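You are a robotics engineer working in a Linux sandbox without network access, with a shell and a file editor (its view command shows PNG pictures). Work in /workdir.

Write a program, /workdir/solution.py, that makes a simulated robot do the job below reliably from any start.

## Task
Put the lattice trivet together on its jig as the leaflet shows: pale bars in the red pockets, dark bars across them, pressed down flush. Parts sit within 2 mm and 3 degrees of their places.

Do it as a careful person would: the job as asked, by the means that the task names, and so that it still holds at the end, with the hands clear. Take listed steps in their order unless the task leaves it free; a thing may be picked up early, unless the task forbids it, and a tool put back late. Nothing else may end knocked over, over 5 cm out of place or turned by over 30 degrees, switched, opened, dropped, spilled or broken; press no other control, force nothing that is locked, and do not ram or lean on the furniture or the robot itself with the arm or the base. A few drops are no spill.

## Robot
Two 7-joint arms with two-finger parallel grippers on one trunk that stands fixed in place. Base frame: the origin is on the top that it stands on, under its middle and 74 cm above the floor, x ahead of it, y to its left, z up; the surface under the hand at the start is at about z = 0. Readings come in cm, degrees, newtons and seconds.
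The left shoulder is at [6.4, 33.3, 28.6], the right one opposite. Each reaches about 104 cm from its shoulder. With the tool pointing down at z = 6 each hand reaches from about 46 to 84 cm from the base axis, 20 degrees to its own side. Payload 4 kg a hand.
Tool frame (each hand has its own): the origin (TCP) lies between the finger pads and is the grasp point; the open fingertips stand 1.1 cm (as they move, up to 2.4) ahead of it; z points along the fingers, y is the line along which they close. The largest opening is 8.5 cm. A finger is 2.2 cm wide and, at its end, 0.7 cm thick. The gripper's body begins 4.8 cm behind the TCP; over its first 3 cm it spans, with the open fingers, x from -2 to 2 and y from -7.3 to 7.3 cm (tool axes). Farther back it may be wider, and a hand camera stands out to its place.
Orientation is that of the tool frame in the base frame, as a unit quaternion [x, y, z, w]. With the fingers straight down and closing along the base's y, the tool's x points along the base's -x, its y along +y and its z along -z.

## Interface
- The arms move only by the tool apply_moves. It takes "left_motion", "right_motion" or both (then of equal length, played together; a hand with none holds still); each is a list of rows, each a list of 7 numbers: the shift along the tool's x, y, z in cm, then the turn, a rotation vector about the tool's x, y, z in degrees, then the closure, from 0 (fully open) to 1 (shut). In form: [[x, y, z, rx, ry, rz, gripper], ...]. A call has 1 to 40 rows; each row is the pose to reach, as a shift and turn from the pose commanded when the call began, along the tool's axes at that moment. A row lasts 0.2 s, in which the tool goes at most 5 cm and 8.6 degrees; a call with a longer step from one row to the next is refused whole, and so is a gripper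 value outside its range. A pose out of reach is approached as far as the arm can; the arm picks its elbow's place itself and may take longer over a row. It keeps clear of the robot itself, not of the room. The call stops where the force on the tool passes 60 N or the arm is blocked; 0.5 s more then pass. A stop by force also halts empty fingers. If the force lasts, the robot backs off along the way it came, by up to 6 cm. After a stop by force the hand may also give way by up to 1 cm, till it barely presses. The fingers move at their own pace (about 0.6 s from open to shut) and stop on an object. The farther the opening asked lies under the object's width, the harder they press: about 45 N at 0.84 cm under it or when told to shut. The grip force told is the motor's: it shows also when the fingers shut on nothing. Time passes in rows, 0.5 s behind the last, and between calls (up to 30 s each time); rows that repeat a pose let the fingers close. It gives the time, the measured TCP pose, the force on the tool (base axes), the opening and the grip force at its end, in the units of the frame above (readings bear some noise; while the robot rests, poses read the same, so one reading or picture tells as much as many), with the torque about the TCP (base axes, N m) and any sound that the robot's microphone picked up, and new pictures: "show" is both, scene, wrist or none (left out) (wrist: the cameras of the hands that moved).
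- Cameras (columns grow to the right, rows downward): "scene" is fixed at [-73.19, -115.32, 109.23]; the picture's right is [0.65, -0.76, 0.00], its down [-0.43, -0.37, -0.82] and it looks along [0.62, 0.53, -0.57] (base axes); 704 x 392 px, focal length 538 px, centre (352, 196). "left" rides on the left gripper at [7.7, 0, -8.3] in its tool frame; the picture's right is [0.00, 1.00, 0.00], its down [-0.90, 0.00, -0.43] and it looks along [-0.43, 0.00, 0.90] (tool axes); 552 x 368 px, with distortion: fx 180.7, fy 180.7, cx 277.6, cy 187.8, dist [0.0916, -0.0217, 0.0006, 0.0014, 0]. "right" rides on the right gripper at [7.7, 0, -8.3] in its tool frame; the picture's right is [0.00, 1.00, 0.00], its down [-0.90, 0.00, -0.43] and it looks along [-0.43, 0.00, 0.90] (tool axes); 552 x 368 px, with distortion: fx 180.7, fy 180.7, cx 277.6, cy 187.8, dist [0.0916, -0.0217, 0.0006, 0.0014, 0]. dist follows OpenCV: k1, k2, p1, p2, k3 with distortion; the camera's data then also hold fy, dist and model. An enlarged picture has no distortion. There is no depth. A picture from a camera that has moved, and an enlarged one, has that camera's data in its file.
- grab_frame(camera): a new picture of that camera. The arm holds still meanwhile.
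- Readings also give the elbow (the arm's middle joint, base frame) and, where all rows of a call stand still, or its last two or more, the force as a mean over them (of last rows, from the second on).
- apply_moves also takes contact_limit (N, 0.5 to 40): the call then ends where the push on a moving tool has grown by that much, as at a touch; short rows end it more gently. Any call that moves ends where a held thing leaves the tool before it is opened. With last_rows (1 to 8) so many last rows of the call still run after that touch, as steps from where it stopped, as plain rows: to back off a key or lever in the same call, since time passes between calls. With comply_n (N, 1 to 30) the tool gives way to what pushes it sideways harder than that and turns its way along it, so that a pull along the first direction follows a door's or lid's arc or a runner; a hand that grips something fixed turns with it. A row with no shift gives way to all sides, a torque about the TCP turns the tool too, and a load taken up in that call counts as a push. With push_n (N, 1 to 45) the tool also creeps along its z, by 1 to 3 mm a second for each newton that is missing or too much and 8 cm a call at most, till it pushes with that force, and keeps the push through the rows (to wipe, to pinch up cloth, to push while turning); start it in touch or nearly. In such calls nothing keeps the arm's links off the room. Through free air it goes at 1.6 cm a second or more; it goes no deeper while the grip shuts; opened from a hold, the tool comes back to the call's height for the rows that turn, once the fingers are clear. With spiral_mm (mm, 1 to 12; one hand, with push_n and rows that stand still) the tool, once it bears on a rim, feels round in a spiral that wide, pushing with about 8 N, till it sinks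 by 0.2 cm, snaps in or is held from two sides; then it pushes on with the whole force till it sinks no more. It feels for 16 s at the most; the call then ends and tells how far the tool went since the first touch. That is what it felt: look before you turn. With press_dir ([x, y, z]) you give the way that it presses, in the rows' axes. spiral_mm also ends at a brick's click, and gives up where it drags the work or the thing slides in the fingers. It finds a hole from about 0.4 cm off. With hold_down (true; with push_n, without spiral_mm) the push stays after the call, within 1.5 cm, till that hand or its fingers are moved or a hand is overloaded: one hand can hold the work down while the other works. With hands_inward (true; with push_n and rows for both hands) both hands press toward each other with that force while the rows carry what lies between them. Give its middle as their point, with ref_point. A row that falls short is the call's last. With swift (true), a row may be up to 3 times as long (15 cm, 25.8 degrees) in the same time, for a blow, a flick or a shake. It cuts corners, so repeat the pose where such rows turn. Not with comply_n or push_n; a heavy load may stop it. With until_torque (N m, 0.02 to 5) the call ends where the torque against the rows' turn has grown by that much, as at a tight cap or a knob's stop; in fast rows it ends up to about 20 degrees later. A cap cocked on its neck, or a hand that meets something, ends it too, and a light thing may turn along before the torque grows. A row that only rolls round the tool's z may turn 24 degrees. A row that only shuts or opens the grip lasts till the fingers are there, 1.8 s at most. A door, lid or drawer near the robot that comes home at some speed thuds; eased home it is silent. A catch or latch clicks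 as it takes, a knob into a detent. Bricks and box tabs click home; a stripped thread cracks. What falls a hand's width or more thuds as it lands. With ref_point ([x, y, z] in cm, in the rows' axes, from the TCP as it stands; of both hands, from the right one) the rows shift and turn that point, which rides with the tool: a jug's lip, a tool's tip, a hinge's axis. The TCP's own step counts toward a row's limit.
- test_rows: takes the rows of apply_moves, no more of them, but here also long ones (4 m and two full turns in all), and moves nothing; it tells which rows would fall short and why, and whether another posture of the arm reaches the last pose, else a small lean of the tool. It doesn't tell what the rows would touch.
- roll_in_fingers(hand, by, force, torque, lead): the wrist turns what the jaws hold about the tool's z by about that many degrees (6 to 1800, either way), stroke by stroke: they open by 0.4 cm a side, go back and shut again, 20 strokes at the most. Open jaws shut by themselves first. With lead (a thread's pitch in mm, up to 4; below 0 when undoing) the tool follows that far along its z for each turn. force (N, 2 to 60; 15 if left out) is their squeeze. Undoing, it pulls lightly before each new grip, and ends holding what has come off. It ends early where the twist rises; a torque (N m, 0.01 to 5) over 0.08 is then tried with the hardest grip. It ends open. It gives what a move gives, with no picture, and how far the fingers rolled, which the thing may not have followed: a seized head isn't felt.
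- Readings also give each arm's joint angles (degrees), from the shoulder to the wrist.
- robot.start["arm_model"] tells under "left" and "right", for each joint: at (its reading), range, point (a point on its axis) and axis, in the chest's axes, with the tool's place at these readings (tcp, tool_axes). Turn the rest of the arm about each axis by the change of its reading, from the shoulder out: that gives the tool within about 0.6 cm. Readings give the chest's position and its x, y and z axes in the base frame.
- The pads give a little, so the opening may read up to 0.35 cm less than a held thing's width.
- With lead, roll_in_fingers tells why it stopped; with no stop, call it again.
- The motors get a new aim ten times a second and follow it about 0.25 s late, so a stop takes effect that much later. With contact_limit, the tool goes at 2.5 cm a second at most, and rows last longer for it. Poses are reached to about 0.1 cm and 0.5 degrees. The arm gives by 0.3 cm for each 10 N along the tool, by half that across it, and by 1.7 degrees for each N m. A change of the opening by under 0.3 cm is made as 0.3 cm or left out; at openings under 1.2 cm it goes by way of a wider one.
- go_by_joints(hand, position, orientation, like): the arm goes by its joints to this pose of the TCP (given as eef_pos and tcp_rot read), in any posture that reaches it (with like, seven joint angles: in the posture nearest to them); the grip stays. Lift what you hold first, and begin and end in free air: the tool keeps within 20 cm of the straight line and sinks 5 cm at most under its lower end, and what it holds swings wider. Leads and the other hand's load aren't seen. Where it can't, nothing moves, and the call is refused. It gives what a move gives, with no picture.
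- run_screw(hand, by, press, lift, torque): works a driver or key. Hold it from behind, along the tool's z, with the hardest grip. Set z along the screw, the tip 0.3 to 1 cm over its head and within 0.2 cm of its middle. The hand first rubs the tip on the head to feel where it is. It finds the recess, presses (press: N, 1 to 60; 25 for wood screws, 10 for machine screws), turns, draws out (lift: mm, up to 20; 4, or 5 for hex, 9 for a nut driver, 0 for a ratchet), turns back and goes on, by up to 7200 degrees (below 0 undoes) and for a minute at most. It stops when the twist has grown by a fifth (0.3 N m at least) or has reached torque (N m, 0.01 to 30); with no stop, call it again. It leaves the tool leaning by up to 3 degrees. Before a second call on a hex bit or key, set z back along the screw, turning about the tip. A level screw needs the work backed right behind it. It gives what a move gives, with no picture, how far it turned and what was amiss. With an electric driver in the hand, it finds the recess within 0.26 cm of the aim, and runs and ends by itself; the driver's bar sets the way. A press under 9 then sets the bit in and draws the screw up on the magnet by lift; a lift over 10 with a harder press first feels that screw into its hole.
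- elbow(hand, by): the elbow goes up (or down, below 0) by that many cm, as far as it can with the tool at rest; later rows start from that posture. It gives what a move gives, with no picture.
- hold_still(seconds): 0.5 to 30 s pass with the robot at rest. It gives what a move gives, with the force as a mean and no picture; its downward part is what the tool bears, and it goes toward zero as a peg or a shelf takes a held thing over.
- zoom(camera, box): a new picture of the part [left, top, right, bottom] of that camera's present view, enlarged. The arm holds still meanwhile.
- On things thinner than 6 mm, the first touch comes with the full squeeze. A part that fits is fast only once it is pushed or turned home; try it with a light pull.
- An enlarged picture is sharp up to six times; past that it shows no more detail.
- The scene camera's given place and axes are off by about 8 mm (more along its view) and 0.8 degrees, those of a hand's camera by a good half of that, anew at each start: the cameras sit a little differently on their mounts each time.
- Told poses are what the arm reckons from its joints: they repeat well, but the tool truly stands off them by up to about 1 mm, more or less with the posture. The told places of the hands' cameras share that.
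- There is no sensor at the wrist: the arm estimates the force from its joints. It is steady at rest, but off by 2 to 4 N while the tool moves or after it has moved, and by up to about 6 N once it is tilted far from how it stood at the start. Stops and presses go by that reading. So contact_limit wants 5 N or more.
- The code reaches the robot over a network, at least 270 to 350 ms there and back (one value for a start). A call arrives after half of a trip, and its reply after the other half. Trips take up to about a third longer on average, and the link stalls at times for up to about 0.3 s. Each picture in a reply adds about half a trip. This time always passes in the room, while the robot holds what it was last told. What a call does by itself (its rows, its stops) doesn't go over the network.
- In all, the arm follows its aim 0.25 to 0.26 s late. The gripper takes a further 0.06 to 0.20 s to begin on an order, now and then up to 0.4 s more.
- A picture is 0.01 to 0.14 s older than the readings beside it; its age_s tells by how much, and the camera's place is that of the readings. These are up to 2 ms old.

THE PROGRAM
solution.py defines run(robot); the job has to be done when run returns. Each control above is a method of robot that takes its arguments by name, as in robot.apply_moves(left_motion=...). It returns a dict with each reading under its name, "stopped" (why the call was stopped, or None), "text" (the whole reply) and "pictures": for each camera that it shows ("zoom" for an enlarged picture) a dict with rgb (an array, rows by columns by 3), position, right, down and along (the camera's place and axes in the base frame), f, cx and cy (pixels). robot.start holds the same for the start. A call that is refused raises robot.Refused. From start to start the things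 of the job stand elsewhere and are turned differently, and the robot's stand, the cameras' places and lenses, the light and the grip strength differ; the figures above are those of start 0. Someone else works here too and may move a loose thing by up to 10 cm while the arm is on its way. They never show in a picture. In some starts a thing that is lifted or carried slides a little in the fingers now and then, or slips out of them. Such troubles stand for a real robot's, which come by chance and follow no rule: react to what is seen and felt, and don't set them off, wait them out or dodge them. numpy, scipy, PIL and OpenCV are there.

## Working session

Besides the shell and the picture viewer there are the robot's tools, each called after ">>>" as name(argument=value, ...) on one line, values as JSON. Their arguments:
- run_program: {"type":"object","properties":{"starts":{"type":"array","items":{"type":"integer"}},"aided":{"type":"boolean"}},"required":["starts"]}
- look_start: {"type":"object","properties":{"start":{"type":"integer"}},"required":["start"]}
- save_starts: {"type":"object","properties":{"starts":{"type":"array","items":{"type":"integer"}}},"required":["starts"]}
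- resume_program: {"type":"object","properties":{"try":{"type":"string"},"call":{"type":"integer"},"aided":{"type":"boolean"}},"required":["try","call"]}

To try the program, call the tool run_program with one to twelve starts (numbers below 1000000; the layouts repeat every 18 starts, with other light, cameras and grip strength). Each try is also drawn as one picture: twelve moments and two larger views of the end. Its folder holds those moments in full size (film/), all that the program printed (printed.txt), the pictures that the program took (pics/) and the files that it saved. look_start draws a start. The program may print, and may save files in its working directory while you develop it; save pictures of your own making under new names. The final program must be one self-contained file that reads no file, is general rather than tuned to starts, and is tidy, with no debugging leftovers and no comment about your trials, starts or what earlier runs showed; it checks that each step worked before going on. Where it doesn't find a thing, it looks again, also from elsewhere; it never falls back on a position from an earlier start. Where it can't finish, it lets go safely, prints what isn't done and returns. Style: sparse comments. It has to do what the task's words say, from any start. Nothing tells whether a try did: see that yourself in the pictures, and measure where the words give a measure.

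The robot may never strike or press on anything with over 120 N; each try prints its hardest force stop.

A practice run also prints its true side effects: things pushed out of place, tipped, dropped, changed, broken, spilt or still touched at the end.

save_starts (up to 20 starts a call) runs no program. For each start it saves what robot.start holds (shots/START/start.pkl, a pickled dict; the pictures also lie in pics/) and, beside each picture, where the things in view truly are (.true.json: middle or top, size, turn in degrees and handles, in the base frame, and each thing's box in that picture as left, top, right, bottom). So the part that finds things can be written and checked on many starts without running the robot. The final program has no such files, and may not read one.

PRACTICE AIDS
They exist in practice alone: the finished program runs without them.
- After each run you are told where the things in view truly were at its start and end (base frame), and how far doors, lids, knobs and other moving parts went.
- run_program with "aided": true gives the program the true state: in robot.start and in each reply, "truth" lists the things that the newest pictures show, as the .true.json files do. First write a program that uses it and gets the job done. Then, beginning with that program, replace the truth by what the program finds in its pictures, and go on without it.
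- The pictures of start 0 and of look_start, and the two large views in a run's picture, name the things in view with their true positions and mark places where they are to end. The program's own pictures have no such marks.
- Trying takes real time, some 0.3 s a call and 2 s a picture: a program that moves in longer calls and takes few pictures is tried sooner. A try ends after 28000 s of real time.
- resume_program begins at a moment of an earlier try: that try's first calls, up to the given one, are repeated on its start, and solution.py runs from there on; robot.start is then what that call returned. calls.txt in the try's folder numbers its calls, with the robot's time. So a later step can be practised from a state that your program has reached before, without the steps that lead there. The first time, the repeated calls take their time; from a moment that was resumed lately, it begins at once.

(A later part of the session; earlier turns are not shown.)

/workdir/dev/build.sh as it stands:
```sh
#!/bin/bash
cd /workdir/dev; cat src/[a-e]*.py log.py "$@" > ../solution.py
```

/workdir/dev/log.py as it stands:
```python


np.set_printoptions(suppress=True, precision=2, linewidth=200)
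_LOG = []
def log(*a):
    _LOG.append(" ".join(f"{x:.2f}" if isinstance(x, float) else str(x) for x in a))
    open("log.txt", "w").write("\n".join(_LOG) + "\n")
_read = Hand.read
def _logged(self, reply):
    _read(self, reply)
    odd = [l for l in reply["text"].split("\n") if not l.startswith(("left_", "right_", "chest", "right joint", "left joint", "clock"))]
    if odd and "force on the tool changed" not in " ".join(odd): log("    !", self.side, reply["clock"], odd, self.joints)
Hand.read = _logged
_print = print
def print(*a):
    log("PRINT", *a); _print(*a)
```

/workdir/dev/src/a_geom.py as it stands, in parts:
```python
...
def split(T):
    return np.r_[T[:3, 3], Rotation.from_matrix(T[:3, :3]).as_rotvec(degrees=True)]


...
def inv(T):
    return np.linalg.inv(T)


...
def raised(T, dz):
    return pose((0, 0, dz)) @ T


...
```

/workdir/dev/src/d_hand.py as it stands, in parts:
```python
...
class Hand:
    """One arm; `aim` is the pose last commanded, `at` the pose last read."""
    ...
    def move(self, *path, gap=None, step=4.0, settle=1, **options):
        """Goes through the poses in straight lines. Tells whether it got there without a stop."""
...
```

```bash
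cd /workdir; cat dev/src/b_view.py dev/src/c_find.py
```

```text
class View:
    """A picture with its camera. `fix` is the camera's offset on its mount, shared by all its pictures."""

    def __init__(self, picture, fix=None, opening=None):
        self.rgb = picture["rgb"].astype(np.float32)
        self.f, self.centre = picture["f"], np.array([picture["cx"], picture["cy"]]) - 0.5
        self.dist = picture.get("dist")
        self.told = pose(picture["position"])
        axes = np.array([picture["right"], picture["down"], picture["along"]]).T
        self.told[:3, :3] = Rotation.from_matrix(axes).as_matrix()
        self.fix = np.zeros(6) if fix is None else fix
        self.tool = self.told @ inv(MOUNT)
        self.gripper = []
        if opening is not None:
            w = opening / 2
            boxes = [[(-1.25, w - 0.05, -3), (1.25, w + 1.1, 2.5)], [(-1.25, -w - 1.1, -3), (1.25, 0.05 - w, 2.5)],
                     [(-1.6, -7.5, -5), (1.6, 7.5, -1.7)], [(-2.4, -7.5, -9), (2.4, 7.5, -3.2)]]
            self.gripper = [(Shape(boxes), self.tool)]
        mix = np.array([[1, 1, 1], [2.4, 0, -2.4], [1.5, -3, 1.5]], np.float32) / 3
        self.opponent = cv2.transform(self.rgb, mix)

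    def camera(self):
        return nudge(self.told, self.fix)

    def project(self, X, camera=None):
        C = self.camera() if camera is None else camera
        c = (X - C[:3, 3]) @ C[:3, :3]
        depth = np.maximum(c[..., 2], 1e-3)
        x, y = c[..., 0] / depth, c[..., 1] / depth
        r2 = x * x + y * y
        if self.dist is not None:
            k1, k2, p1, p2, k3 = self.dist
            k = np.where(r2 < 3, 1 + r2 * (k1 + r2 * (k2 + r2 * k3)), 3)
            r2 = np.minimum(r2, 3)
            x, y = x * k + np.clip(2 * p1 * x * y + p2 * (r2 + 2 * x * x), -1, 1), \
                y * k + np.clip(p1 * (r2 + 2 * y * y) + 2 * p2 * x * y, -1, 1)
        return np.clip(np.stack([x, y], -1) * self.f + self.centre, -9999, 9999)

    def inside(self, uv, margin=2):
        return ((uv > margin) & (uv < np.array(self.rgb.shape[1::-1]) - 1 - margin)).all(-1)

    def clear(self):
        """A mask of the pixels that the gripper leaves free."""
        mask = np.ones(self.rgb.shape[:2], np.float32)
        for shape, T in self.gripper:
            for box in shape.boxes:
                grid = np.stack(np.meshgrid(*np.linspace(*box, 4).T), -1).reshape(-1, 3)
                cv2.fillConvexPoly(mask, cv2.convexHull(self.project(apply(T, grid)).astype(np.int32)), 0)
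        return mask

    def hidden(self, X, solids):
        eye, out = self.camera()[:3, 3], np.zeros(len(X), bool)
        for shape, T in list(solids) + self.gripper:
            back = inv(T)
            start = apply(back, X)[:, None]
            ray = apply(back, eye) - start + 1e-9
            a, b = (shape.boxes[:, 0] + 0.01 - start) / ray, (shape.boxes[:, 1] - 0.01 - start) / ray
            enter, leave = np.minimum(a, b).max(2), np.maximum(a, b).min(2)
            out |= ((enter < leave) & (leave > 0) & (enter < 1)).any(1)
        return out


def sample(image, uv):
    shape = uv.shape[:-1]
    grid = uv.reshape(shape[0], -1, 2).astype(np.float32)
    return cv2.remap(image, grid, None, cv2.INTER_LINEAR, borderMode=cv2.BORDER_REPLICATE).reshape(shape + image.shape[2:])


class Outline:
    """The points of a shape's outline that a view should show, and the picture's edges found next to them."""

    def __init__(self, view, shape, T, reach, solids=(), creases=False):
        self.view = view
        eye = apply(inv(T), view.camera()[:3, 3])
        X, along, n1, n2 = shape.edges.transpose(1, 0, 2)
        ray = eye - X
        distance = np.linalg.norm(ray, axis=1)
        f1, f2 = (ray * n1).sum(1) / distance, (ray * n2).sum(1) / distance
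        keep = (np.maximum(f1, f2) > 0.02) & ((np.minimum(f1, f2) <= 0.02) | creases)
        if shape is JIG:
            keep &= f1 > f2
        keep &= view.inside(view.project(apply(T, X)), 4)
        out = np.cross(along, ray)
        out *= (np.sign((out * (n1 + n2)).sum(1)) / np.linalg.norm(out, axis=1))[:, None]
        for margin, others in ((0.04, [(shape, T)]), (0.2, solids), (-0.12, solids)):
            keep[keep] = ~view.hidden(apply(T, (X + margin * out)[keep]), others)
        self.X = X = X[keep]
        self.uv, self.normal, self.weight, self.miss = np.zeros((0, 2)), np.zeros((0, 2)), np.zeros(0), np.zeros(0)
        if not keep.any():
            return
        uv, ahead, beside = (view.project(apply(T, X + 0.02 * d)) for d in (0, along[keep], out[keep]))
        t = ahead - uv
        t /= np.linalg.norm(t, axis=1)[:, None] + 1e-9
        n = t[:, ::-1] * (1, -1)
        scale = ((beside - uv) * n).sum(1) / 0.02
        self.normal = n = n * np.sign(scale)[:, None]
        self.scale = np.abs(scale) + 1e-6
        radius = np.maximum(reach * self.scale, 1.5)[:, None]
        s = np.arange(-np.ceil(radius.max()) - 3, np.ceil(radius.max()) + 3.1, 0.5)
        strip = uv[:, None, None] + n[:, None, None] * s[:, None, None] + t[:, None, None] * np.array([[-1.3], [0], [1.3]])
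        profile = sample(view.opponent, strip).mean(2)
        change = np.linalg.norm(profile[:, 2:] - profile[:, :-2], axis=2)
        s, i = s[1:-1], np.arange(len(X))
        peaks = (change >= np.roll(change, 1, 1)) & (change >= np.roll(change, -1, 1)) & (np.abs(s) <= radius)
        merit = np.sqrt(change) * peaks * (1 - 0.5 * (s / radius) ** 2)
        k = np.clip(merit.argmax(1), 3, len(s) - 4)
        near = k[:, None] + np.arange(-3, 4)
        mass = np.maximum(change[i[:, None], near] - 0.6 * change[i, k][:, None], 0) + 1e-9
        self.miss = (mass * s[near]).sum(1) / mass.sum(1)
        self.uv = uv + n * self.miss[:, None]
        contrast = change[i, k] / (profile[i, k + 1, 0] + 60)
        self.weight = np.clip((contrast - 0.02) / 0.03, 0, 1) * (merit.max(1) > 0)

    def residuals(self, T, camera=None):
        return ((self.view.project(apply(T, self.X), camera) - self.uv) * self.normal).sum(1)

    def support(self):
        return self.weight * np.exp(-0.5 * (self.miss / 0.8) ** 2)


def solve(residuals, outlines, x, sigma, reach, trust=1.0):
    """Robust Gauss-Newton steps; the unknowns x have a zero-mean prior of width sigma."""
    sigma = np.asarray(sigma, float)
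    spread = max(0.5, 0.3 * reach * np.median(np.concatenate([o.scale for o in outlines])))
    weight = np.concatenate([o.weight for o in outlines]) * trust / max(spread, 1.0) ** 2
    r = np.concatenate(residuals(x))
    J = np.array([(np.concatenate(residuals(x + 1e-4 * e)) - r) / 1e-4 for e in np.eye(len(x))]).T
    step = np.zeros(len(x))
    for width in (3 * spread, spread, spread, spread):
        w = weight / (1 + ((r + J @ step) / width) ** 2)
        step = -np.linalg.solve((J.T * w) @ J + np.diag(sigma ** -2.0), (J.T * w) @ r + x / sigma ** 2)
    return x + step


def fit(views, shape, T, sigma, reaches, solids=()):
    """Moves T, within sigma along and about its own axes, till the shape's outline lies on the pictures' edges."""
    d = np.zeros(6)
    for reach in reaches:
        found = [o for o in (Outline(v, shape, nudge(T, d), reach, solids) for v in views) if len(o.X)]
        if found:
            d = solve(lambda x: [o.residuals(nudge(T, x)) for o in found], found, d, sigma, reach)
    return nudge(T, d)


def support(views, shape, T, solids=()):
    """The share of the shape's outline that the pictures show at T."""
    votes = np.concatenate([Outline(v, shape, T, 0, solids).support() for v in views])
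    return votes.sum() / max(len(votes), 20)


def evidence(views, shape, T, solids=()):
    """Edges seen minus edges missed, inner ones included: tells which way up a bar is."""
    return sum((Outline(v, shape, T, 0, solids, True).support() - 0.5).sum() for v in views)


def calibrate(views, jig):
    """Finds the camera's offset on its mount, and the jig, from views of the jig."""
    fix, best = views[0].fix, (0, jig, np.zeros(6))
    sigma = [0.5, 0.5, 1.2] + [0.7] * 3 + [2, 2, 0.05, 0.03, 0.03, 5]
    for depth in (0, 1.5, -1.5, 3, -3):
        x = np.zeros(12)
        x[2] = depth
        for reach in (2, 1.5, 1, 1, 0.6, 0.6, 0.4, 0.25, 0.15, 0.1, 0.1):
            fix[:] = x[:6]
            found = [o for o in (Outline(v, JIG, nudge(jig, x[6:]), reach) for v in views) if len(o.X)]
            if found:
                x = solve(lambda y: [o.residuals(nudge(jig, y[6:]), nudge(o.view.told, y)) for o in found],
                          found, x, sigma, reach, 0.3)
        fix[:] = x[:6]
        score = support(views, JIG, nudge(jig, x[6:]))
        if score > best[0]:
            best = score, nudge(jig, x[6:]), x[:6]
        if score > 0.85:
            break
    fix[:] = best[2]
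    return best[:2]


class Plan:
    """A level grid of square cells, round a point, onto which pictures are projected."""

    def __init__(self, centre, radius, cell):
        steps = np.arange(-radius, radius + cell / 2, cell)
        self.xy, self.cell = np.stack(np.meshgrid(steps, steps), -1) + centre[:2], cell

    def paint(self, view, image, z):
        uv = view.project(np.dstack([self.xy, np.full(self.xy.shape[:2], z)]))
        return sample(image, uv), sample(view.clear(), uv) * view.inside(uv)

    def kernel(self, yaw, boxes):
        """Weights that average over boxes (x, y, half length, half width), turned by yaw."""
        steps = np.arange(-int(18 / self.cell), int(18 / self.cell) + 1) * self.cell
        u, v = np.moveaxis(np.stack(np.meshgrid(steps, steps), -1) @ flat((0, 0, 0), yaw)[:2, :2], -1, 0)
        half = self.cell / 2
        weights = sum(ramp(abs(u - x), a + half, a - half) * ramp(abs(v - y), b + half, b - half) for x, y, a, b in boxes)
        return weights / weights.sum()

    @staticmethod
    def match(image, kernel):
        return cv2.filter2D(image.astype(np.float32), -1, kernel.astype(np.float32), borderType=cv2.BORDER_CONSTANT)


def tint(rgb):
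    """Warmth, redness and brightness, as logarithms."""
    r, g, b = np.moveaxis(np.log(rgb + 8), -1, 0)
    return np.stack([r - b, r - 2 * g + b, (r + g + b) / 3], -1)


def ramp(x, a, b):
    return np.clip((x - a) / (b - a), 0, 1)


def spot_jig(view):
    """Roughly the jig's pose, from the pattern of its ochre plate and eight red pockets."""
    plan = Plan(view.tool[:3, 3], 60, 0.5)
    colours, seen = plan.paint(view, tint(view.rgb), BOARD + PLATE + RIM / 2)
    warmth, redness = colours[..., 0], colours[..., 1]
    red = ramp(redness, -0.05, 0.2) * ramp(warmth, 0.3, 0.5) * seen
    ochre = ramp(redness, 0, -0.12) * ramp(warmth, 0.25, 0.45) * seen
    pockets = [(s * slot_length(row) / 2, row, 0.9, 1.4) for row in ROWS for s in (-1, 1)]
    around = [(s * 13.3, 0, 1, 11) for s in (-1, 1)] + [(0, s * 12.5, 12, 1) for s in (-1, 1)]
    best = (0.04, None)
    for yaw in range(0, 180, 3):
        plate = plan.kernel(yaw, [(0, 0, 7, 10)]) - plan.kernel(yaw, around)
        score = plan.match(red, plan.kernel(yaw, pockets)) * plan.match(ochre, plate)
        cell = np.unravel_index(score.argmax(), score.shape)
        if score[cell] > best[0]:
            best = score[cell], flat((*plan.xy[cell], BOARD + PLATE), yaw)
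    return best[1]


def face_board(view, jig):
    """The jig's pose, turned so that the board's wider margin lies on its -y side."""
    def warmth(T):
        X = apply(T, [(u, -17, -PLATE) for u in range(-30, 31, 2)])
        uv = view.project(X)
        return np.median(np.where(view.inside(uv) & ~view.hidden(X, []), sample(tint(view.rgb), uv[None])[0, :, 0], 0))
    return min((jig @ flip for flip in FLIPS), key=warmth)


def board_tint(views, jig):
    X = apply(jig, [(s * u, v, -PLATE) for s in (-1, 1) for u in range(14, 33, 2) for v in range(-12, 13, 2)])
    seen = [sample(tint(v.rgb), v.project(X)[None])[0, v.inside(v.project(X)) & ~v.hidden(X, [(JIG, jig)])] for v in views]
    seen = np.concatenate(seen)
    return np.median(seen[seen[:, 0] < np.percentile(seen[:, 0], 70)], 0)


def wood(view, dark, board):
    """How much each pixel looks like the pale or the dark wood, given the board's tint."""
    warmth, redness, _ = np.moveaxis(tint(cv2.GaussianBlur(view.rgb, (0, 0), 0.7)) - board.astype(np.float32), -1, 0)
    if dark:
        return ramp(warmth, 0.35, 0.5) * ramp(redness, 0.01, 0.05) * ramp(redness, 0.27, 0.2)
    return ramp(warmth, 0.3, 0.37) * ramp(warmth, 0.8, 0.7) * ramp(redness, 0.02, -0.01) * ramp(redness, -0.14, -0.11)


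class Bar:
    def __init__(self, dark, length, T):
        self.dark, self.length, self.T, self.shape = dark, length, T, BARS[length]

    def __str__(self):
        return f"{'long' if self.length == LONG else 'short'} {'dark' if self.dark else 'pale'} bar"

    def spine(self):
        return apply(self.T, np.outer(np.linspace(-0.5, 0.5, 31), (self.length, 0, 0)))

    def overlaps(self, other):
        return (np.linalg.norm(self.spine()[:, None] - other.spine(), axis=2).min(1) < 1.25).mean() > 0.4


def strips(views, maps, dark, centre, radius):
    """Guesses for bars, the likeliest first: strips of wood colour of the right length."""
    plan = Plan(centre, radius, 0.3)
    layers = {}
    for z in (0.9, 2.3, 3.8, 5.3):
        painted = [plan.paint(view, image, z) for view, image in zip(views, maps)]
        layers[z] = sum(image * seen for image, seen in painted) / np.maximum(sum(seen for _, seen in painted), 1)
    best, which = np.zeros(plan.xy.shape[:2]), np.zeros(plan.xy.shape[:2] + (3,))
    for length in BARS:
        flanks = [(0, s * 2.2, length / 2, 0.4) for s in (-1, 1)]
        ends = [(s * (length / 2 + 1.1), 0, 0.6, 0.5) for s in (-1, 1)]
        for yaw in range(0, 180, 3):
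            kernel = plan.kernel(yaw, [(0, 0, length / 2, 0.5)]) - 0.5 * plan.kernel(yaw, flanks) - 0.3 * plan.kernel(yaw, ends)
            for z, layer in layers.items():
                score = plan.match(layer, kernel)
                which[score > best] = length, yaw, z
                best = np.maximum(best, score)
    guesses = []
    while best.max() > 0.55 and len(guesses) < 12:
        cell = np.unravel_index(best.argmax(), best.shape)
        length, yaw, z = which[cell]
        guesses.append(Bar(dark, length, flat((*plan.xy[cell], z), yaw)))
        local = (plan.xy - plan.xy[cell]) @ guesses[-1].T[:2, :2]
        parallel = np.abs(wrap(2 * (which[..., 1] - yaw))) < 30
        best[parallel & (np.abs(local[..., 0]) < 12) & (np.abs(local[..., 1]) < 1.3)] = 0
    return guesses


def upright(T):
    """A bar's frame turned about its length so that z is the face that looks up most, and its size across and up."""
    roll = max((0, 90, 180, 270), key=lambda angle: (T @ rolled(angle))[2, 2])
    return (T @ rolled(roll), *((HEIGHT, WIDTH) if roll % 180 else (WIDTH, HEIGHT)))


def levelled(T):
    """Lays a bar that is nearly flat on the table, the board or the plate exactly so."""
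    U, _, tall = upright(T)
    for floor in (0, BOARD, BOARD + PLATE):
        if abs(U[2, 0]) < 0.02 and abs(U[2, 1]) < 0.15 and abs(U[2, 3] - tall / 2 - floor) < 0.3:
            return flat((*U[:2, 3], floor + tall / 2), heading(U)) @ inv(U) @ T
    return T


def find_bars(views, dark, board, centre, ground, known):
    """The loose bars of one colour round a point, each with the way that it lies."""
    found = []
    for guess in strips(views, [wood(view, dark, board) for view in views], dark, centre, 30):
        if any(guess.overlaps(bar) for bar in known + found):
            continue
        solids = ground + [(bar.shape, bar.T) for bar in known + found]
        options = [fit(views, guess.shape, guess.T @ rolled(roll), [0.5, 0.5, 0.5, 2, 3, 3],
                       (0.7, 0.5, 0.35, 0.2, 0.12, 0.1), solids) for roll in (0, 90, 180, 270)]
        bar = Bar(dark, guess.length, max(options, key=lambda T: evidence(views, guess.shape, T, solids)))
        if support(views, bar.shape, bar.T, solids) > 0.62 and not any(bar.overlaps(other) for other in known + found):
            found.append(Bar(dark, bar.length, levelled(bar.T)))
    return found
```

```bash
cd /workdir; wc -l runs/011_start17/log.txt; grep -n "dark\|PRINT" runs/011_start17/log.txt | cut -c1-200 | head -40; sed -n 60,125p runs/011_start17/log.txt | cut -c1-190
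```

```text
697 runs/011_start17/log.txt
3:bars [('short dark bar', [53.0, -23.2, 2.3, -166.4, -68.7, 0.0]), ('long dark bar', [45.6, -15.8, 2.3, -166.3, -68.8, 0.0]), ('short dark bar', [49.2, -19.5, 2.3, -166.3, -68.8, 0.0]), ('long dark b
4:bars [('short pale bar', [14.6, 10.4, 2.3, -0.0, -0.0, 135.1]), ('long pale bar', [11.0, 6.8, 2.3, 0.0, -0.0, 135.0]), ('short pale bar', [18.3, 14.1, 2.3, -0.0, 0.0, 135.0]), ('long pale bar', [20.
63:plan long dark bar [  45.58  -15.81    2.3  -166.32  -68.83    0.  ] (0, 0, 1.4) 3.40 twist 20.92
111:PRINT Setback: the long dark bar won't go in
117:bars [('short dark bar', [53.0, -23.2, 2.3, -166.3, -68.8, 0.0]), ('long dark bar', [56.7, -26.9, 2.3, -166.3, -68.8, 0.0]), ('short dark bar', [49.3, -19.5, 2.3, -166.3, -68.8, 0.0]), ('long dark
119:plan long dark bar [  45.59  -15.83    2.3  -166.28  -68.93    0.  ] (0, 0, 1.4) 3.40 twist 21.01
171:PRINT Setback: the long dark bar won't go in
177:bars [('short dark bar', [49.3, -19.5, 2.3, -166.3, -68.8, 0.0]), ('short dark bar', [53.0, -23.2, 2.3, -166.3, -68.9, 0.0]), ('long dark bar', [45.5, -15.7, 2.3, -166.3, -68.9, 0.0]), ('long dark
179:plan long dark bar [  45.53  -15.72    2.3  -166.31  -68.86    0.  ] (0, 0, 1.4) 3.40 twist 20.80
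235:PRINT Setback: the long dark bar won't go in
241:bars [('short dark bar', [49.3, -19.5, 2.3, -166.3, -68.8, 0.0]), ('short dark bar', [53.0, -23.3, 2.3, -166.3, -68.9, 0.0]), ('long dark bar', [45.5, -15.8, 2.3, -166.3, -68.9, 0.0]), ('long dark
243:plan long dark bar [  45.46  -15.75    2.3  -166.29  -68.91    0.  ] (0, 0, 1.4) 3.40 twist 20.83
301:PRINT Setback: the long dark bar won't go in
307:bars [('short dark bar', [49.3, -19.5, 2.3, -166.3, -68.8, 0.0]), ('short dark bar', [53.0, -23.2, 2.3, -166.3, -68.9, 0.0]), ('long dark bar', [45.5, -15.6, 2.3, -166.2, -69.2, 0.0]), ('short dar
309:plan long dark bar [  45.49  -15.64    2.3  -166.17  -69.2     0.  ] (0, 0, 1.4) 3.40 twist 20.91
367:PRINT Setback: the long dark bar won't go in
373:bars [('long dark bar', [56.7, -26.9, 2.3, -166.3, -68.8, 0.0]), ('short dark bar', [49.3, -19.5, 2.3, -166.3, -68.8, 0.0]), ('short dark bar', [53.0, -23.2, 2.3, -166.3, -68.8, 0.0]), ('long dark
375:plan long dark bar [  45.45  -15.63    2.3  -166.06  -69.45    0.  ] (0, 0, 1.4) 3.40 twist 21.05
433:PRINT Setback: the long dark bar won't go in
439:bars [('long dark bar', [56.7, -26.9, 2.3, -166.4, -68.7, 0.0]), ('short dark bar', [49.3, -19.5, 2.3, -166.3, -68.8, 0.0]), ('short dark bar', [53.0, -23.2, 2.3, -166.3, -68.8, 0.0]), ('long dark
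441:plan long dark bar [  45.39  -15.67    2.3  -166.11  -69.33    0.  ] (0, 0, 1.4) 3.40 twist 20.98
499:PRINT Setback: the long dark bar won't go in
505:bars [('long dark bar', [56.7, -26.9, 2.3, -166.5, -68.5, 0.0]), ('short dark bar', [49.3, -19.5, 2.3, -166.3, -68.8, 0.0]), ('short dark bar', [53.0, -23.2, 2.3, -166.3, -68.9, 0.0]), ('long dark
507:plan long dark bar [  45.35  -15.58    2.3  -166.11  -69.34    0.  ] (0, 0, 1.4) 3.40 twist 20.86
559:PRINT Setback: the long dark bar won't go in
565:bars [('long dark bar', [56.7, -26.9, 2.3, -166.3, -68.8, 0.0]), ('short dark bar', [53.0, -23.2, 2.3, -166.3, -68.9, 0.0]), ('short dark bar', [49.3, -19.5, 2.3, -166.3, -68.8, 0.0]), ('long dark
567:plan long dark bar [  45.29  -15.61    2.3  -166.08  -69.41    0.  ] (0, 0, 1.4) 3.40 twist 20.91
572:PRINT Setback: the long dark bar slipped from the fingers
578:bars [('short dark bar', [49.4, -19.7, 2.3, -166.6, -68.2, 0.0]), ('short dark bar', [53.1, -23.4, 2.3, -166.5, -68.4, 0.0]), ('long dark bar', [56.7, -26.9, 2.3, -166.3, -68.8, 0.0]), ('long dark
580:plan long dark bar [  56.69  -26.9     2.3  -166.35  -68.76    0.  ] (0, 0, 0.85) 3.40 twist 37.67
626:PRINT Setback: the bar has slid in the fingers
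632:bars [('short dark bar', [49.3, -19.5, 2.3, -166.3, -68.8, 0.0]), ('short dark bar', [52.9, -23.2, 2.3, -166.5, -68.4, 0.0]), ('long dark bar', [56.0, -27.5, 2.3, -166.5, -68.4, 0.0])]
634:plan long dark bar [  56.02  -27.47    2.3  -166.49  -68.43    0.  ] (0, 0, 1.4) 3.40 twist 37.99
651:PRINT Setback: the bar has slid in the fingers
657:bars [('short dark bar', [49.3, -19.5, 2.3, -166.3, -68.9, 0.0]), ('short dark bar', [52.9, -23.2, 2.3, -166.4, -68.6, 0.0]), ('long dark bar', [56.1, -27.4, 2.3, -166.6, -68.1, 0.0]), ('short dar
659:plan long dark bar [  56.06  -27.4     2.3  -166.61  -68.13    0.  ] (0, 0, 1.4) 3.40 twist 37.71
664:PRINT Setback: no new hold fits the jig
670:bars [('short dark bar', [52.9, -23.2, 2.3, -166.4, -68.8, 0.0]), ('short dark bar', [49.3, -19.5, 2.3, -166.3, -68.9, 0.0]), ('long dark bar', [56.1, -27.4, 2.3, -166.4, -68.6, 0.0]), ('short dar
672:plan long dark bar [  56.13  -27.37    2.3  -166.4   -68.63    0.  ] (0, 0, 1.4) 3.40 twist 38.03
677:PRINT Setback: no new hold fits the jig
inspect (False, 6.3) [[-0.04, 0.02, 0.01], [-0.04, 0.04, 0.04]] 0.87
inspect (False, -6.3) [[-0.04, 0.01, 0.03], [-0.04, 0.01, 0.03]] 0.86
posture [38.6, 27.5, 13.1, 102.0, -29.4, 61.5, -54.8]
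plan long dark bar [  45.58  -15.81    2.3  -166.32  -68.83    0.  ] (0, 0, 1.4) 3.40 twist 20.92
  sight [-0.01  0.07 -0.    0.   -0.   -0.04] 0.98
  sight [ 0.16 -0.02 -0.    0.   -0.    0.02] 0.96
  hold [ 0.05  0.02 -0.02  0.04  0.07  0.12] 0.94 15.99
  hold [ 0.04  0.02 -0.01  0.04  0.04  0.11] 0.87 13.42
  hover [ 0.12 -0.07 -1.17  0.22 -0.12 -0.05] jig [-0.03  0.01 -0.02 -0.01 -0.   -0.01] 0.90
  hold [ 0.04  0.02 -0.01  0.04  0.02  0.11] 0.84 12.32
  hover [-0.   -0.03 -0.02 -0.21  0.19 -0.04] jig [-0.02  0.01 -0.   -0.01  0.01 -0.01] 0.89
  hold [ 0.04  0.02 -0.01  0.04  0.02  0.11] 0.85 12.49
  hover [-0.01 -0.03 -0.    0.23 -0.04 -0.02] jig [-0.03  0.    0.01 -0.01  0.01 -0.  ] 0.90
  hold [ 0.04  0.02 -0.01  0.04  0.03  0.08] 0.85 12.57
  hover [-0.    0.01 -0.01 -0.15 -0.15 -0.  ] jig [-0.01  0.02  0.02 -0.02  0.   -0.03] 0.87
  down 0.84 [0.4 1.  1.5] [ 0.   -0.03 -0.84  0.08 -0.16 -0.25]
  hold [ 0.04  0.02 -0.02  0.03  0.06  0.05] 0.84 12.27
  hover [-0.02  0.1  -0.32 -0.16 -0.15  0.48] jig [-0.03  0.    0.01 -0.    0.02 -0.01] 0.88
  hold [ 0.04  0.02 -0.01  0.04  0.03  0.05] 0.86 12.90
  hover [ 0.02 -0.02 -0.01  0.09  0.25 -0.01] jig [-0.04 -0.   -0.   -0.    0.01  0.01] 0.88
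  down 0.89 [-1.1 -0.1  2.8] [ 0.1   0.03 -0.89  0.2  -0.07  0.23]
  hold [ 0.04  0.02 -0.02  0.03  0.06  0.06] 0.83 11.91
  hover [-0.06  0.02 -0.22 -0.33  0.43 -0.  ] jig [-0.02 -0.01 -0.   -0.01  0.   -0.01] 0.91
  hold [ 0.04  0.02 -0.01  0.04  0.03  0.06] 0.85 12.68
  hover [ 0.   -0.02 -0.06  0.1   0.15 -0.51] jig [-0.04 -0.   -0.   -0.01  0.01 -0.  ] 0.91
  hold [ 0.04  0.02 -0.01  0.04  0.03  0.04] 0.86 12.88
  hover [-0.    0.    0.03 -0.13 -0.29 -0.03] jig [-0.03 -0.01  0.   -0.01  0.01 -0.02] 0.91
  down 0.81 [-0.7 -0.4  1.7] [ 0.02 -0.02 -0.81 -0.31  0.28 -0.28]
  hold [ 0.04  0.02 -0.02  0.03  0.06  0.06] 0.82 11.39
  hover [-0.02 -0.08 -0.35  0.28 -0.54  0.48] jig [-0.02 -0.    0.02 -0.02  0.01 -0.02] 0.87
  hold [ 0.04  0.02 -0.01  0.04  0.03  0.04] 0.81 11.13
  hover [-0.02 -0.04  0.02  0.08  0.1  -0.06] jig [-0.02 -0.02  0.01 -0.01  0.   -0.03] 0.89
  hold [ 0.04  0.02 -0.01  0.04  0.02  0.05] 0.90 14.37
  hover [ 0.03  0.05  0.04  0.08  0.09 -0.02] jig [ 0.   -0.01 -0.   -0.01 -0.   -0.  ] 0.88
  hold [ 0.04  0.02 -0.02  0.04  0.04  0.05] 0.83 11.93
  hover [-0.03 -0.03 -0.06 -0.17 -0.35 -0.05] jig [-0.   -0.01 -0.01 -0.01  0.   -0.03] 0.89
  down 1.75 [-1.2  0.5  1. ] [ 0.    0.03 -1.75  0.09 -0.13  0.08]
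  hold [ 0.04  0.02 -0.02  0.04  0.05 -0.01] 0.84 12.15
  hover [ 0.05  0.04 -0.29  0.09  0.11 -0.06] jig [-0.03  0.02  0.01 -0.02  0.01 -0.  ] 0.88
  hold [ 0.04  0.02 -0.    0.05  0.01 -0.01] 0.87 13.41
  hover [ 0.04  0.03  0.   -0.35  0.34 -0.08] jig [-0.01  0.    0.01 -0.02  0.01 -0.02] 0.88
  hold [ 0.04  0.02 -0.01  0.04  0.03 -0.01] 0.83 12.05
  hover [-0.01 -0.06  0.01  0.08  0.11 -0.09] jig [ 0.    0.   -0.   -0.01 -0.   -0.02] 0.87
  hold [ 0.04  0.03 -0.01  0.04  0.02 -0.02] 0.83 12.04
  hover [ 0.01  0.03  0.01 -0.16 -0.33  0.43] jig [-0.02 -0.    0.01 -0.01  0.01 -0.01] 0.89
  down 0.83 [-0.4  0.9  1.1] [-0.05 -0.01 -0.83 -0.26  0.1   0.27]
  hold [ 0.04  0.02 -0.02  0.03  0.04  0.03] 0.83 11.93
  hover [-0.08  0.02 -0.35  0.51 -0.1  -0.51] jig [-0.04  0.    0.01 -0.    0.01  0.01] 0.89
  hold [ 0.05  0.02  0.    0.05 -0.    0.02] 0.86 13.10
  hover [ 0.02  0.    0.01  0.09  0.07 -0.06] jig [-0.01 -0.01  0.01 -0.02  0.   -0.04] 0.90
  down 0.89 [-1.9  0.4  1.2] [ 0.03 -0.03 -0.89  0.25 -0.   -0.13]
PRINT Setback: the long dark bar won't go in
posture [22.8, 29.9, -0.6, 104.8, 0.4, 45.4, 21.4]
inspect (False, 2.1) [[-0.0, 0.04, -0.02], [-0.0, 0.02, 0.04]] 0.91
inspect (False, -2.1) [[-0.0, 0.03, 0.05], [-0.0, 0.02, 0.04]] 0.89
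inspect (False, 6.3) [[-0.0, 0.03, 0.06], [-0.0, 0.01, 0.03]] 0.88
inspect (False, -6.3) [[0.0, 0.01, 0.0], [0.0, -0.02, 0.02]] 0.88
bars [('short dark bar', [53.0, -23.2, 2.3, -166.3, -68.8, 0.0]), ('long dark bar', [56.7, -26.9, 2.3, -166.3, -68.8, 0.0]), ('short dark bar', [49.3, -19.5, 2.3, -166.3, -68.8, 0.0]), ('lon
posture [29.0, 33.4, 2.8, 75.0, 2.9, 85.3, 17.8]
plan long dark bar [  45.59  -15.83    2.3  -166.28  -68.93    0.  ] (0, 0, 1.4) 3.40 twist 21.01
  sight [ 0.01  0.02 -0.    0.   -0.   -0.02] 0.98
  sight [ 0.18  0.01  0.    0.   -0.   -0.04] 0.95
  hold [ 0.05  0.02 -0.01  0.04  0.04  0.02] 0.95 16.35
  hold [ 0.04  0.03 -0.01  0.04  0.04 -0.02] 0.87 13.21
  hover [ 0.07 -0.02 -1.22  0.15  0.32 -0.11] jig [ 0.   -0.02 -0.   -0.02  0.   -0.07] 0.90
  hold [ 0.05  0.03  0.    0.05 -0.    0.02] 0.87 13.45
```

```bash
cd /workdir; grep -n "down\|pressed" runs/011_start17/log.txt | cut -c1-100; sed -n '566,572p;580,590p;612,626p;634,651p;659,664p' runs/011_start17/log.txt | cut -c1-170
```

```text
18:  down -0.00 [-1.6  1.   6.2] [-0.   -0.03  0.   -0.03 -0.18 -0.02]
29:  down -0.02 [-1.   0.4  1.5] [-0.03 -0.05  0.02 -0.05  0.41  0.06]
43:  down 0.02 [0.1 1.3 1.4] [-0.05 -0.   -0.02  0.08  0.26  0.02]
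57:  down -0.03 [-0.7 -0.9  6.8] [ 0.03  0.07  0.03  0.21  0.13 -0.25]
75:  down 0.84 [0.4 1.  1.5] [ 0.   -0.03 -0.84  0.08 -0.16 -0.25]
80:  down 0.89 [-1.1 -0.1  2.8] [ 0.1   0.03 -0.89  0.2  -0.07  0.23]
87:  down 0.81 [-0.7 -0.4  1.7] [ 0.02 -0.02 -0.81 -0.31  0.28 -0.28]
96:  down 1.75 [-1.2  0.5  1. ] [ 0.    0.03 -1.75  0.09 -0.13  0.08]
105:  down 0.83 [-0.4  0.9  1.1] [-0.05 -0.01 -0.83 -0.26  0.1   0.27]
110:  down 0.89 [-1.9  0.4  1.2] [ 0.03 -0.03 -0.89  0.25 -0.   -0.13]
131:  down 0.85 [-1.2  0.2  1. ] [ 0.06  0.01 -0.85  0.03  0.22  0.05]
140:  down 0.87 [-0.3  0.8  1.5] [ 0.02 -0.02 -0.87 -0.19  0.22 -0.06]
147:  down 0.82 [-0.8  0.2  1.7] [-0.01  0.02 -0.82  0.22 -0.18  0.14]
152:  down 0.81 [-0.8  0.7  1.3] [ 0.01 -0.02 -0.81  0.02 -0.07  0.07]
161:  down 0.80 [-1.3  0.7  2.3] [-0.02  0.   -0.8   0.06  0.33 -0.04]
170:  down 0.84 [-0.4  0.2  1.2] [-0.02 -0.01 -0.84  0.06 -0.31 -0.07]
191:  down 0.91 [-0.7 -0.1  1.4] [ 0.09 -0.03 -0.91 -0.01 -0.08 -0.13]
200:  down 0.83 [-0.7  1.4  2.2] [-0.   -0.   -0.83 -0.08  0.51  0.15]
207:  down 0.84 [-0.7  1.9  0.9] [-0.01  0.01 -0.84  0.19 -0.39 -0.03]
216:  down 0.92 [-0.5  1.3  1.2] [-0.07 -0.01 -0.92  0.07 -0.01  0.05]
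225:  down 0.84 [-1.1  0.2  2.6] [ 0.07 -0.05 -0.84 -0.13  0.13 -0.06]
234:  down 0.81 [-0.2  0.3  0.4] [ 0.02  0.02 -0.81  0.06  0.06  0.02]
255:  down 1.03 [0.1 0.7 2.3] [ 0.03  0.05 -1.03 -0.19 -0.21 -0.04]
264:  down 1.01 [0.2 0.1 2.4] [-0.03 -0.01 -1.01  0.09  0.11 -0.08]
273:  down 0.99 [-0.1 -0.5  1.4] [ 0.06  0.   -0.99 -0.28 -0.07 -0.12]
282:  down 1.90 [-1.1  0.4  1.4] [ 0.01 -0.01 -1.9   0.32  0.06  0.11]
291:  down 0.95 [0.2 0.9 1.9] [-0.04  0.03 -0.95  0.02  0.25  0.07]
300:  down 1.01 [-0.9  0.3  1.8] [ 0.01 -0.01 -1.01 -0.07 -0.22  0.26]
321:  down 0.96 [0.1 1.4 2.4] [ 0.02 -0.   -0.96  0.19  0.23 -0.1 ]
330:  down 0.90 [-0.4  0.3  2.2] [ 0.04  0.01 -0.9  -0.08 -0.16  0.01]
339:  down 0.93 [-0.6 -0.2  1.3] [-0.03 -0.02 -0.93  0.04  0.08 -0.06]
348:  down 0.84 [-1.8  1.5  1.9] [-0.04 -0.01 -0.84 -0.13 -0.1   0.19]
357:  down 1.81 [0.4 1.6 1.8] [ 0.04 -0.   -1.81  0.16  0.24  0.2 ]
366:  down 0.88 [-1.7  0.8  0.9] [ 0.01  0.06 -0.88  0.14  0.05 -0.23]
387:  down 0.86 [-1.2  0.2  1.2] [ 0.07 -0.02 -0.86 -0.08  0.01  0.05]
396:  down 0.84 [-0.9 -0.1  2.1] [ 0.02  0.01 -0.84  0.21  0.06 -0.01]
405:  down 0.90 [-0.4 -0.2  2.1] [ 0.    0.   -0.9  -0.16 -0.31 -0.15]
414:  down 0.81 [-1.   1.   2.4] [-0.05 -0.04 -0.81 -0.17  0.29  0.24]
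423:  down 0.82 [-0.1  0.7  1.1] [ 0.01  0.04 -0.82 -0.04 -0.1  -0.17]
432:  down 0.82 [-0.5  0.7  1.3] [ 0.05 -0.01 -0.82  0.21  0.26  0.19]
453:  down 1.05 [-0.8  1.3  1.6] [-0.02 -0.01 -1.05  0.32  0.04 -0.05]
462:  down 1.02 [-1.   1.4  2. ] [ 0.03 -0.02 -1.02 -0.08 -0.03 -0.16]
471:  down 0.99 [0.4 0.8 1. ] [-0.   -0.02 -0.99 -0.21  0.19  0.12]
480:  down 1.91 [-0.1  1.1  1.6] [ 0.    0.01 -1.91 -0.07 -0.06  0.07]
489:  down 1.00 [-1.1  0.6  1.2] [-0.03  0.03 -1.    0.35 -0.01 -0.  ]
498:  down 1.00 [-0.4  0.8  1.1] [ 0.01 -0.02 -1.   -0.39 -0.13 -0.05]
519:  down 0.89 [-0.6  0.7  1.7] [-0.08  0.04 -0.89  0.    0.26 -0.28]
528:  down 0.77 [-1.1  1.7  0.6] [ 0.03  0.03 -0.77  0.12 -0.18  0.07]
533:  down 0.80 [-0.2  1.5  0.5] [-0.01 -0.02 -0.8   0.06  0.13  0.03]
542:  down 0.78 [-1.8  0.5  1.9] [ 0.    0.02 -0.78 -0.11 -0.1  -0.16]
549:  down 0.80 [-1.2  2.   1.6] [ 0.03 -0.01 -0.8  -0.08  0.37  0.34]
558:  down 0.83 [-0.8  1.6  1. ] [ 0.03 -0.03 -0.83  0.14 -0.42 -0.03]
592:  down 3.52 [-1.6 -0.7  3.8] [ 0.32  0.08 -3.52 -0.1   0.48  0.17]
601:  down 3.87 [-2.  -0.5  4.9] [ 0.66  0.21 -3.89 -0.08  1.37  0.15]
610:  down 4.17 [-1.3  0.   5.1] [ 0.8   0.26 -4.19 -0.33  1.61  0.16]
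619:  down 3.13 [-2.4  0.8  5.1] [ 0.34 -0.18 -3.14  0.55  0.84 -0.18]
646:  down 2.60 [-1.1  0.8  2.7] [ 0.31 -0.08 -2.6   0.22  0.8  -0.17]
posture [27.2, 33.7, -1.0, 74.6, 4.8, 85.8, 16.0]
plan long dark bar [  45.29  -15.61    2.3  -166.08  -69.41    0.  ] (0, 0, 1.4) 3.40 twist 20.91
  sight [ 0.02  0.03 -0.    0.   -0.   -0.  ] 0.98
  sight [ 0.17  0.01 -0.    0.   -0.   -0.05] 0.96
  hold [ 0.05  0.02 -0.02  0.04  0.08  0.02] 0.95 16.03
    ! right 1252.60 ['stopped in row 8 (right hand): the held thing left the tool; the commanded pose is now the measured one'] [47.8, 32.0, -1.3, 108.5, 1.4, 39.6, -5.1]
PRINT Setback: the long dark bar slipped from the fingers
plan long dark bar [  56.69  -26.9     2.3  -166.35  -68.76    0.  ] (0, 0, 0.85) 3.40 twist 37.67
  sight [ 0.01 -0.01  0.    0.   -0.   -0.11] 0.99
  sight [ 0.04 -0.02 -0.    0.   -0.    0.01] 0.96
  hold [ 0.08  0.02 -0.01  0.09  0.06  0.26] 0.93 16.45
  hold [ 0.06  0.    0.03  0.06 -0.07  0.05] 0.74 8.66
  hover [ 0.1  -0.04 -1.18  0.15 -0.09 -0.18] jig [ 0.05 -0.02 -0.01 -0.01 -0.01 -0.03] 0.91
  hold [ 0.05  0.    0.04  0.06 -0.11  0.  ] 0.84 12.35
  hover [ 0.04 -0.   -0.52 -0.28 -0.14  0.11] jig [ 0.03 -0.04 -0.   -0.01 -0.01 -0.01] 0.88
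  hold [ 0.06  0.01  0.04  0.07 -0.1   0.03] 0.81 11.31
  hover [ 0.07  0.06 -0.47  0.49  0.3   0.09] jig [ 0.05 -0.02  0.01 -0.02 -0.03 -0.03] 0.87
  hold [ 0.05  0.02  0.01  0.05 -0.03  0.03] 0.88 13.70
  hover [ 0.   -0.12 -0.15  0.13  0.16  0.02] jig [ 0.05 -0.02  0.01 -0.02 -0.03 -0.04] 0.83
  hold [ 0.04  0.03 -0.03  0.03  0.07  0.06] 0.80 10.81
  hover [-0.01 -0.12 -0.15  0.22  0.08 -0.06] jig [ 0.06 -0.03  0.01 -0.01 -0.02 -0.06] 0.84
  hold [ 0.04  0.03 -0.03  0.03  0.07  0.05] 0.83 11.80
  hover [-0.02 -0.12 -0.15  0.02  0.1  -0.07] jig [ 0.04 -0.04  0.   -0.01 -0.03 -0.05] 0.85
  hold [ 0.04  0.03 -0.03  0.03  0.07  0.04] 0.81 11.17
  hover [-0.01 -0.12 -0.13  0.13  0.1  -0.07] jig [ 0.04 -0.03  0.01 -0.01 -0.02 -0.05] 0.85
  down 3.13 [-2.4  0.8  5.1] [ 0.34 -0.18 -3.14  0.55  0.84 -0.18]
  moved in the fingers [-0.05  0.02 -0.86  0.05  5.76  0.12] 4.11
  moved in the fingers [-0.36  0.04 -1.14 -0.07  3.03 -0.04] 7.01
  moved in the fingers [ 0.32  0.04 -1.19 -0.07  3.12  0.05] 7.59
  moved in the fingers [ 0.79  0.04 -1.31  0.1   2.09 -0.04] 8.11
  moved in the fingers [ 0.91  0.04 -1.49 -0.09 -0.41  0.01] 8.99
  hold [ 0.91  0.04 -1.49 -0.09 -0.41  0.01] 0.78 2.99
PRINT Setback: the bar has slid in the fingers
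plan long dark bar [  56.02  -27.47    2.3  -166.49  -68.43    0.  ] (0, 0, 1.4) 3.40 twist 37.99
  sight [ 0.03  0.04  0.    0.   -0.   -0.05] 0.99
  sight [ 0.18 -0.01 -0.    0.   -0.   -0.03] 0.97
  hold [ 0.04  0.03 -0.02  0.04  0.06  0.02] 0.95 16.16
  hold [ 0.04  0.02 -0.    0.04  0.01  0.05] 0.87 13.22
  hover [-0.01 -0.07 -1.24  0.31  0.04 -0.25] jig [ 0.01  0.    0.01 -0.    0.01 -0.02] 0.89
  hold [ 0.04  0.02 -0.    0.05 -0.01  0.07] 0.87 13.24
  hover [ 0.   -0.01 -0.36 -0.09 -0.07  0.16] jig [ 0.01 -0.03 -0.   -0.01 -0.   -0.03] 0.88
  hold [ 0.04  0.02 -0.    0.05 -0.    0.07] 0.84 12.27
  hover [ 0.04 -0.01 -0.34 -0.12 -0.04  0.23] jig [ 0.   -0.03 -0.   -0.01 -0.   -0.04] 0.88
  hold [ 0.05  0.03  0.    0.05 -0.02  0.19] 0.89 13.94
  hover [ 0.1  -0.   -0.33  0.02  0.1   0.03] jig [-0.02 -0.01  0.02 -0.02  0.   -0.03] 0.88
  down 2.60 [-1.1  0.8  2.7] [ 0.31 -0.08 -2.6   0.22  0.8  -0.17]
  moved in the fingers [ 0.2   0.04 -0.58  0.1   1.58  0.04] 9.74
  moved in the fingers [ 0.16  0.04 -0.73  0.1  -0.34  0.09] 10.61
  moved in the fingers [-0.17  0.03 -0.91  0.11 -2.23  0.12] 12.43
  hold [-0.17  0.03 -0.91  0.11 -2.23  0.12] 0.86 6.43
PRINT Setback: the bar has slid in the fingers
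plan long dark bar [  56.06  -27.4     2.3  -166.61  -68.13    0.  ] (0, 0, 1.4) 3.40 twist 37.71
  sight [ 0.01  0.02  0.    0.    0.   -0.01] 0.99
  sight [ 0.03  0.03 -0.    0.   -0.   -0.06] 0.97
  hold [ 0.04  0.02 -0.03  0.03  0.09  0.02] 0.93 15.65
  hold [ 0.04  0.02 -0.02  0.02  0.07  0.01] 0.87 13.22
PRINT Setback: no new hold fits the jig
```

```bash
cd /workdir; ls runs/011_start17 | head; sed -n 1,5p runs/011_start17/calls.txt | cut -c1-200; sed -n 125,175p runs/011_start17/calls.txt | cut -c1-160; cat dev/exp2.py | head -80
```

```text
calls.txt
film
film.png
log.txt
pics
printed.txt
solution.py
1 1.3 s apply_moves
2 6.5 s apply_moves
3 10.5 s apply_moves
4 12.0 s apply_moves
5 17.2 s apply_moves
125 230.3 s grab_frame
126 232.7 s apply_moves
127 234.5 s apply_moves
128 236.1 s apply_moves
129 236.4 s grab_frame
130 239.1 s apply_moves
131 239.3 s grab_frame
132 241.2 s apply_moves
133 241.5 s grab_frame
134 243.1 s apply_moves
135 243.4 s grab_frame
136 245.1 s apply_moves
137 245.3 s grab_frame
138 248.7 s apply_moves
139 250.7 s apply_moves
140 251.0 s grab_frame
141 252.7 s apply_moves
142 253.0 s grab_frame
143 256.4 s apply_moves
144 258.2 s apply_moves
145 258.5 s grab_frame
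146 260.1 s apply_moves
147 260.4 s grab_frame
148 262.1 s apply_moves
149 262.4 s grab_frame
150 265.8 s apply_moves
151 267.8 s apply_moves
152 268.1 s grab_frame
153 269.8 s apply_moves
154 270.1 s grab_frame
155 271.7 s apply_moves
156 272.0 s grab_frame
157 273.6 s apply_moves
158 273.9 s grab_frame
159 275.5 s apply_moves
160 277.6 s apply_moves
161 279.3 s apply_moves
162 279.6 s grab_frame
163 281.2 s apply_moves
164 281.5 s grab_frame
165 283.1 s apply_moves
166 283.4 s grab_frame
167 285.0 s apply_moves
168 285.3 s grab_frame
169 286.9 s apply_moves
170 290.2 s apply_moves
171 292.2 s apply_moves
172 292.5 s grab_frame
173 294.1 s apply_moves
174 294.4 s grab_frame
175 297.9 s apply_moves

import pickle
np.set_printoptions(suppress=True,precision=3,linewidth=170)
def thing(o): 
    return flat(o['centre'],o['yaw'])@pose(turn=(o['tilt'],0,0))
def run(robot):
    truth=robot.start['truth']
    L,R=Hand(robot,'left'),Hand(robot,'right')
    L.move(downward(L.at[:3,3]*[1,1,0]+[0,0,45],180),downward((30,55,45),180))
    j=[o for o in truth if o['name']=='trivet jig'][0]
    jig=flat(j['centre'][:2]+[3],j['yaw']+180); h=heading(jig)
    V=[]
    for yaw,pitch,roll,z in [(h+45,0,0,20),(h,10,20,14),(h-90,20,0,12),(h-135,0,-15,16)]:
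        M=downward((0,0,0),yaw)@pose(turn=(0,pitch,0))@pose(turn=(roll,0,0))
        d=M[:3,:3]@[-.17,0,.985]; M[:3,3]=jig[:3,3]-d*(z+5)/-d[2]-M[:3,:3]@MOUNT[:3,3]
        R.move(M,gap=8.5); V.append(R.look())
    jig=calibrate(V,jig); print('jig',split(jig),R.fix)
    def state(tag): print('  ',tag,'jig-frame',split(inv(jig)@R.at@pose(turn=(180,0,0))),'F',R.force,'open',R.opening,R.stopped,[l for l in R.reply['text'].split('\n') if not l.startswith(('left','right_','chest','right joints'))])
    bars=[o for o in truth if 'bar' in o['name']]
    for name,rows in (('long maple',(2.1,-2.1)),('short maple',(6.3,-6.3)),('long walnut',(2.1,-2.1)),('short walnut',(6.3,-6.3))):
        for o,row in zip([o for o in bars if o['name'].startswith(name)],rows):
            print(name,row)
            if name=='short walnut': continue
            dark='walnut' in name; shape=BARS[o['size'][0]]
            B=thing(o); yaw=o['yaw']%180
            if yaw<20: yaw+=0
            G=downward(B[:3,3]+[0,0,TIP-.5],yaw)
            R.move(raised(R.aim,max(0,13-R.aim[2,3])),raised(G,9),gap=3.4)
            v=R.look(); B=fit([v],shape,B,[.3,.3,.03,.1,.1,2],(.5,.3,.15,.1),); print('  bar',split(B),support([v],shape,B).mean())
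            G=downward(B[:3,3]+[0,0,TIP-.5],yaw+wrap(2*(heading(B)-yaw))/2)
            R.move(raised(G,2.5),settle=0); R.move(G,step=.5,contact_limit=10); R.grip(0); state('grip')
            hold=inv(G)@B
            slot=jig@(pose((row,0,.9),(0,0,-90))@pose(turn=(180,0,0)) if dark else pose((0,row,.9)))
            if wrap(2*0+heading(B)-heading(G))**2>90**2: hold=hold@pose(turn=(0,0,180))
            top=1.8 if dark else .5
            R.move(raised(G,5),raised(slot,top+1.5)@inv(hold),raised(slot,top+.25)@inv(hold),settle=2)
            h0=hold
            v=R.look([120,0,435,230])
            Hb=fit([v],shape,v.tool@hold,[.3,.1,.03,.1,.05,.3],(.3,.15,.1,.05)); hold=inv(v.tool)@Hb
            J=fit([v],JIG,jig,[.06,.06,.04,.1,.1,.2],(.15,.1,.05),[(shape,Hb)])
            S=J@inv(jig)@slot; off=R.at@inv(v.tool)
            seat=off@S@inv(hold)
            def rep(tag):
                e=split(inv(S)@inv(off)@R.at@hold); e[2]*=-1 if dark else 1
                print('   ',tag,e.round(2),R.force,R.reply['right_ft_torque'],R.reply['clock'],(R.stopped or '')[:150 if 'spiral' in tag else 0],[l for l in R.reply['text'].split('\n') if not l.startswith(('left','right_','chest','right joints','clock','stopped'))])
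            trials=[(0,0,0)]
            if row==2.1: trials=[(0,.05,0),(0,-.05,0),(0,.1,0),(0,-.1,0),(.1,0,0),(-.1,0,0),(0,0,.5),(0,0,-.5),(.1,.1,0),(-.15,.15,0),(0,.2,0),(.2,0,0),(0,0,1),(0,0,0)]
            if row==-2.1: trials=[(0,.1,0),(0,-.15,0),(.15,0,0),(0,0,.7),(.1,.1,0),(-.15,.15,.3),(0,0,0)]
            for dx,dy,da in trials:
                print('  trial',dx,dy,da)
                T=seat@pose((dx,dy,0),(0,0,da))
                R.move(raised(T,top+.25),step=.5,settle=2); rep('hover')
                R.move(raised(T,-.3),step=.15,contact_limit=8); rep('down')
                if R.at[2,3]-seat[2,3]>.12:
                    if row==2.1:
                        R.read(robot.apply_moves(right_motion=[[0,0,0,0,0,0,1]]*2,push_n=10,spiral_mm=3)); R.aim=R.at; rep('spiral')
                    else:
                        z=R.at[2,3]-seat[2,3]
                        path=[raised(T,z-.15-.006*k)@pose((r*np.cos(k*.8),r*np.sin(k*.8),0),(0,0,3*r*np.sin(k*1.9))) for k in range(36) for r in [min(.06+.008*k,.25)]]
                        R.move(*path,settle=0); rep('wiggle')
                        R.move(raised(T,-.3),step=.15,contact_limit=8); rep('down')
            R.look([120,0,435,230])
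            R.grip(2.6); state('open')
            R.move(raised(R.aim,6)); R.look()
```

```bash
cd /workdir; cat > dev/x1.py <<'EOF'

def run(robot):
    R = Hand(robot, "right"); R.gap = 0
    seat = raised(R.aim, -2.05)
    def truth():
        r = robot.grab_frame(camera="right")
        for o in r.get("truth", []):
            if o["centre"][2] > 3.5 or "jig" in o["name"]: log("   T", o["name"], o["centre"], o["yaw"], o.get("tilt"))
    def rep(tag): log(tag, split(inv(seat) @ R.at), R.force, R.reply["right_ft_torque"], R.opening)
    truth()
    R.move(raised(seat, -0.3), step=0.15, contact_limit=8); rep("8")
    for lim in (12, 16, 22, 30, 40):
        R.move(raised(seat, -1.0), step=0.1, contact_limit=lim); rep(lim)
        truth()
        if R.at[2, 3] - seat[2, 3] < 0.15: break
EOF
dev/build.sh x1.py
```

```text
(no output)
```

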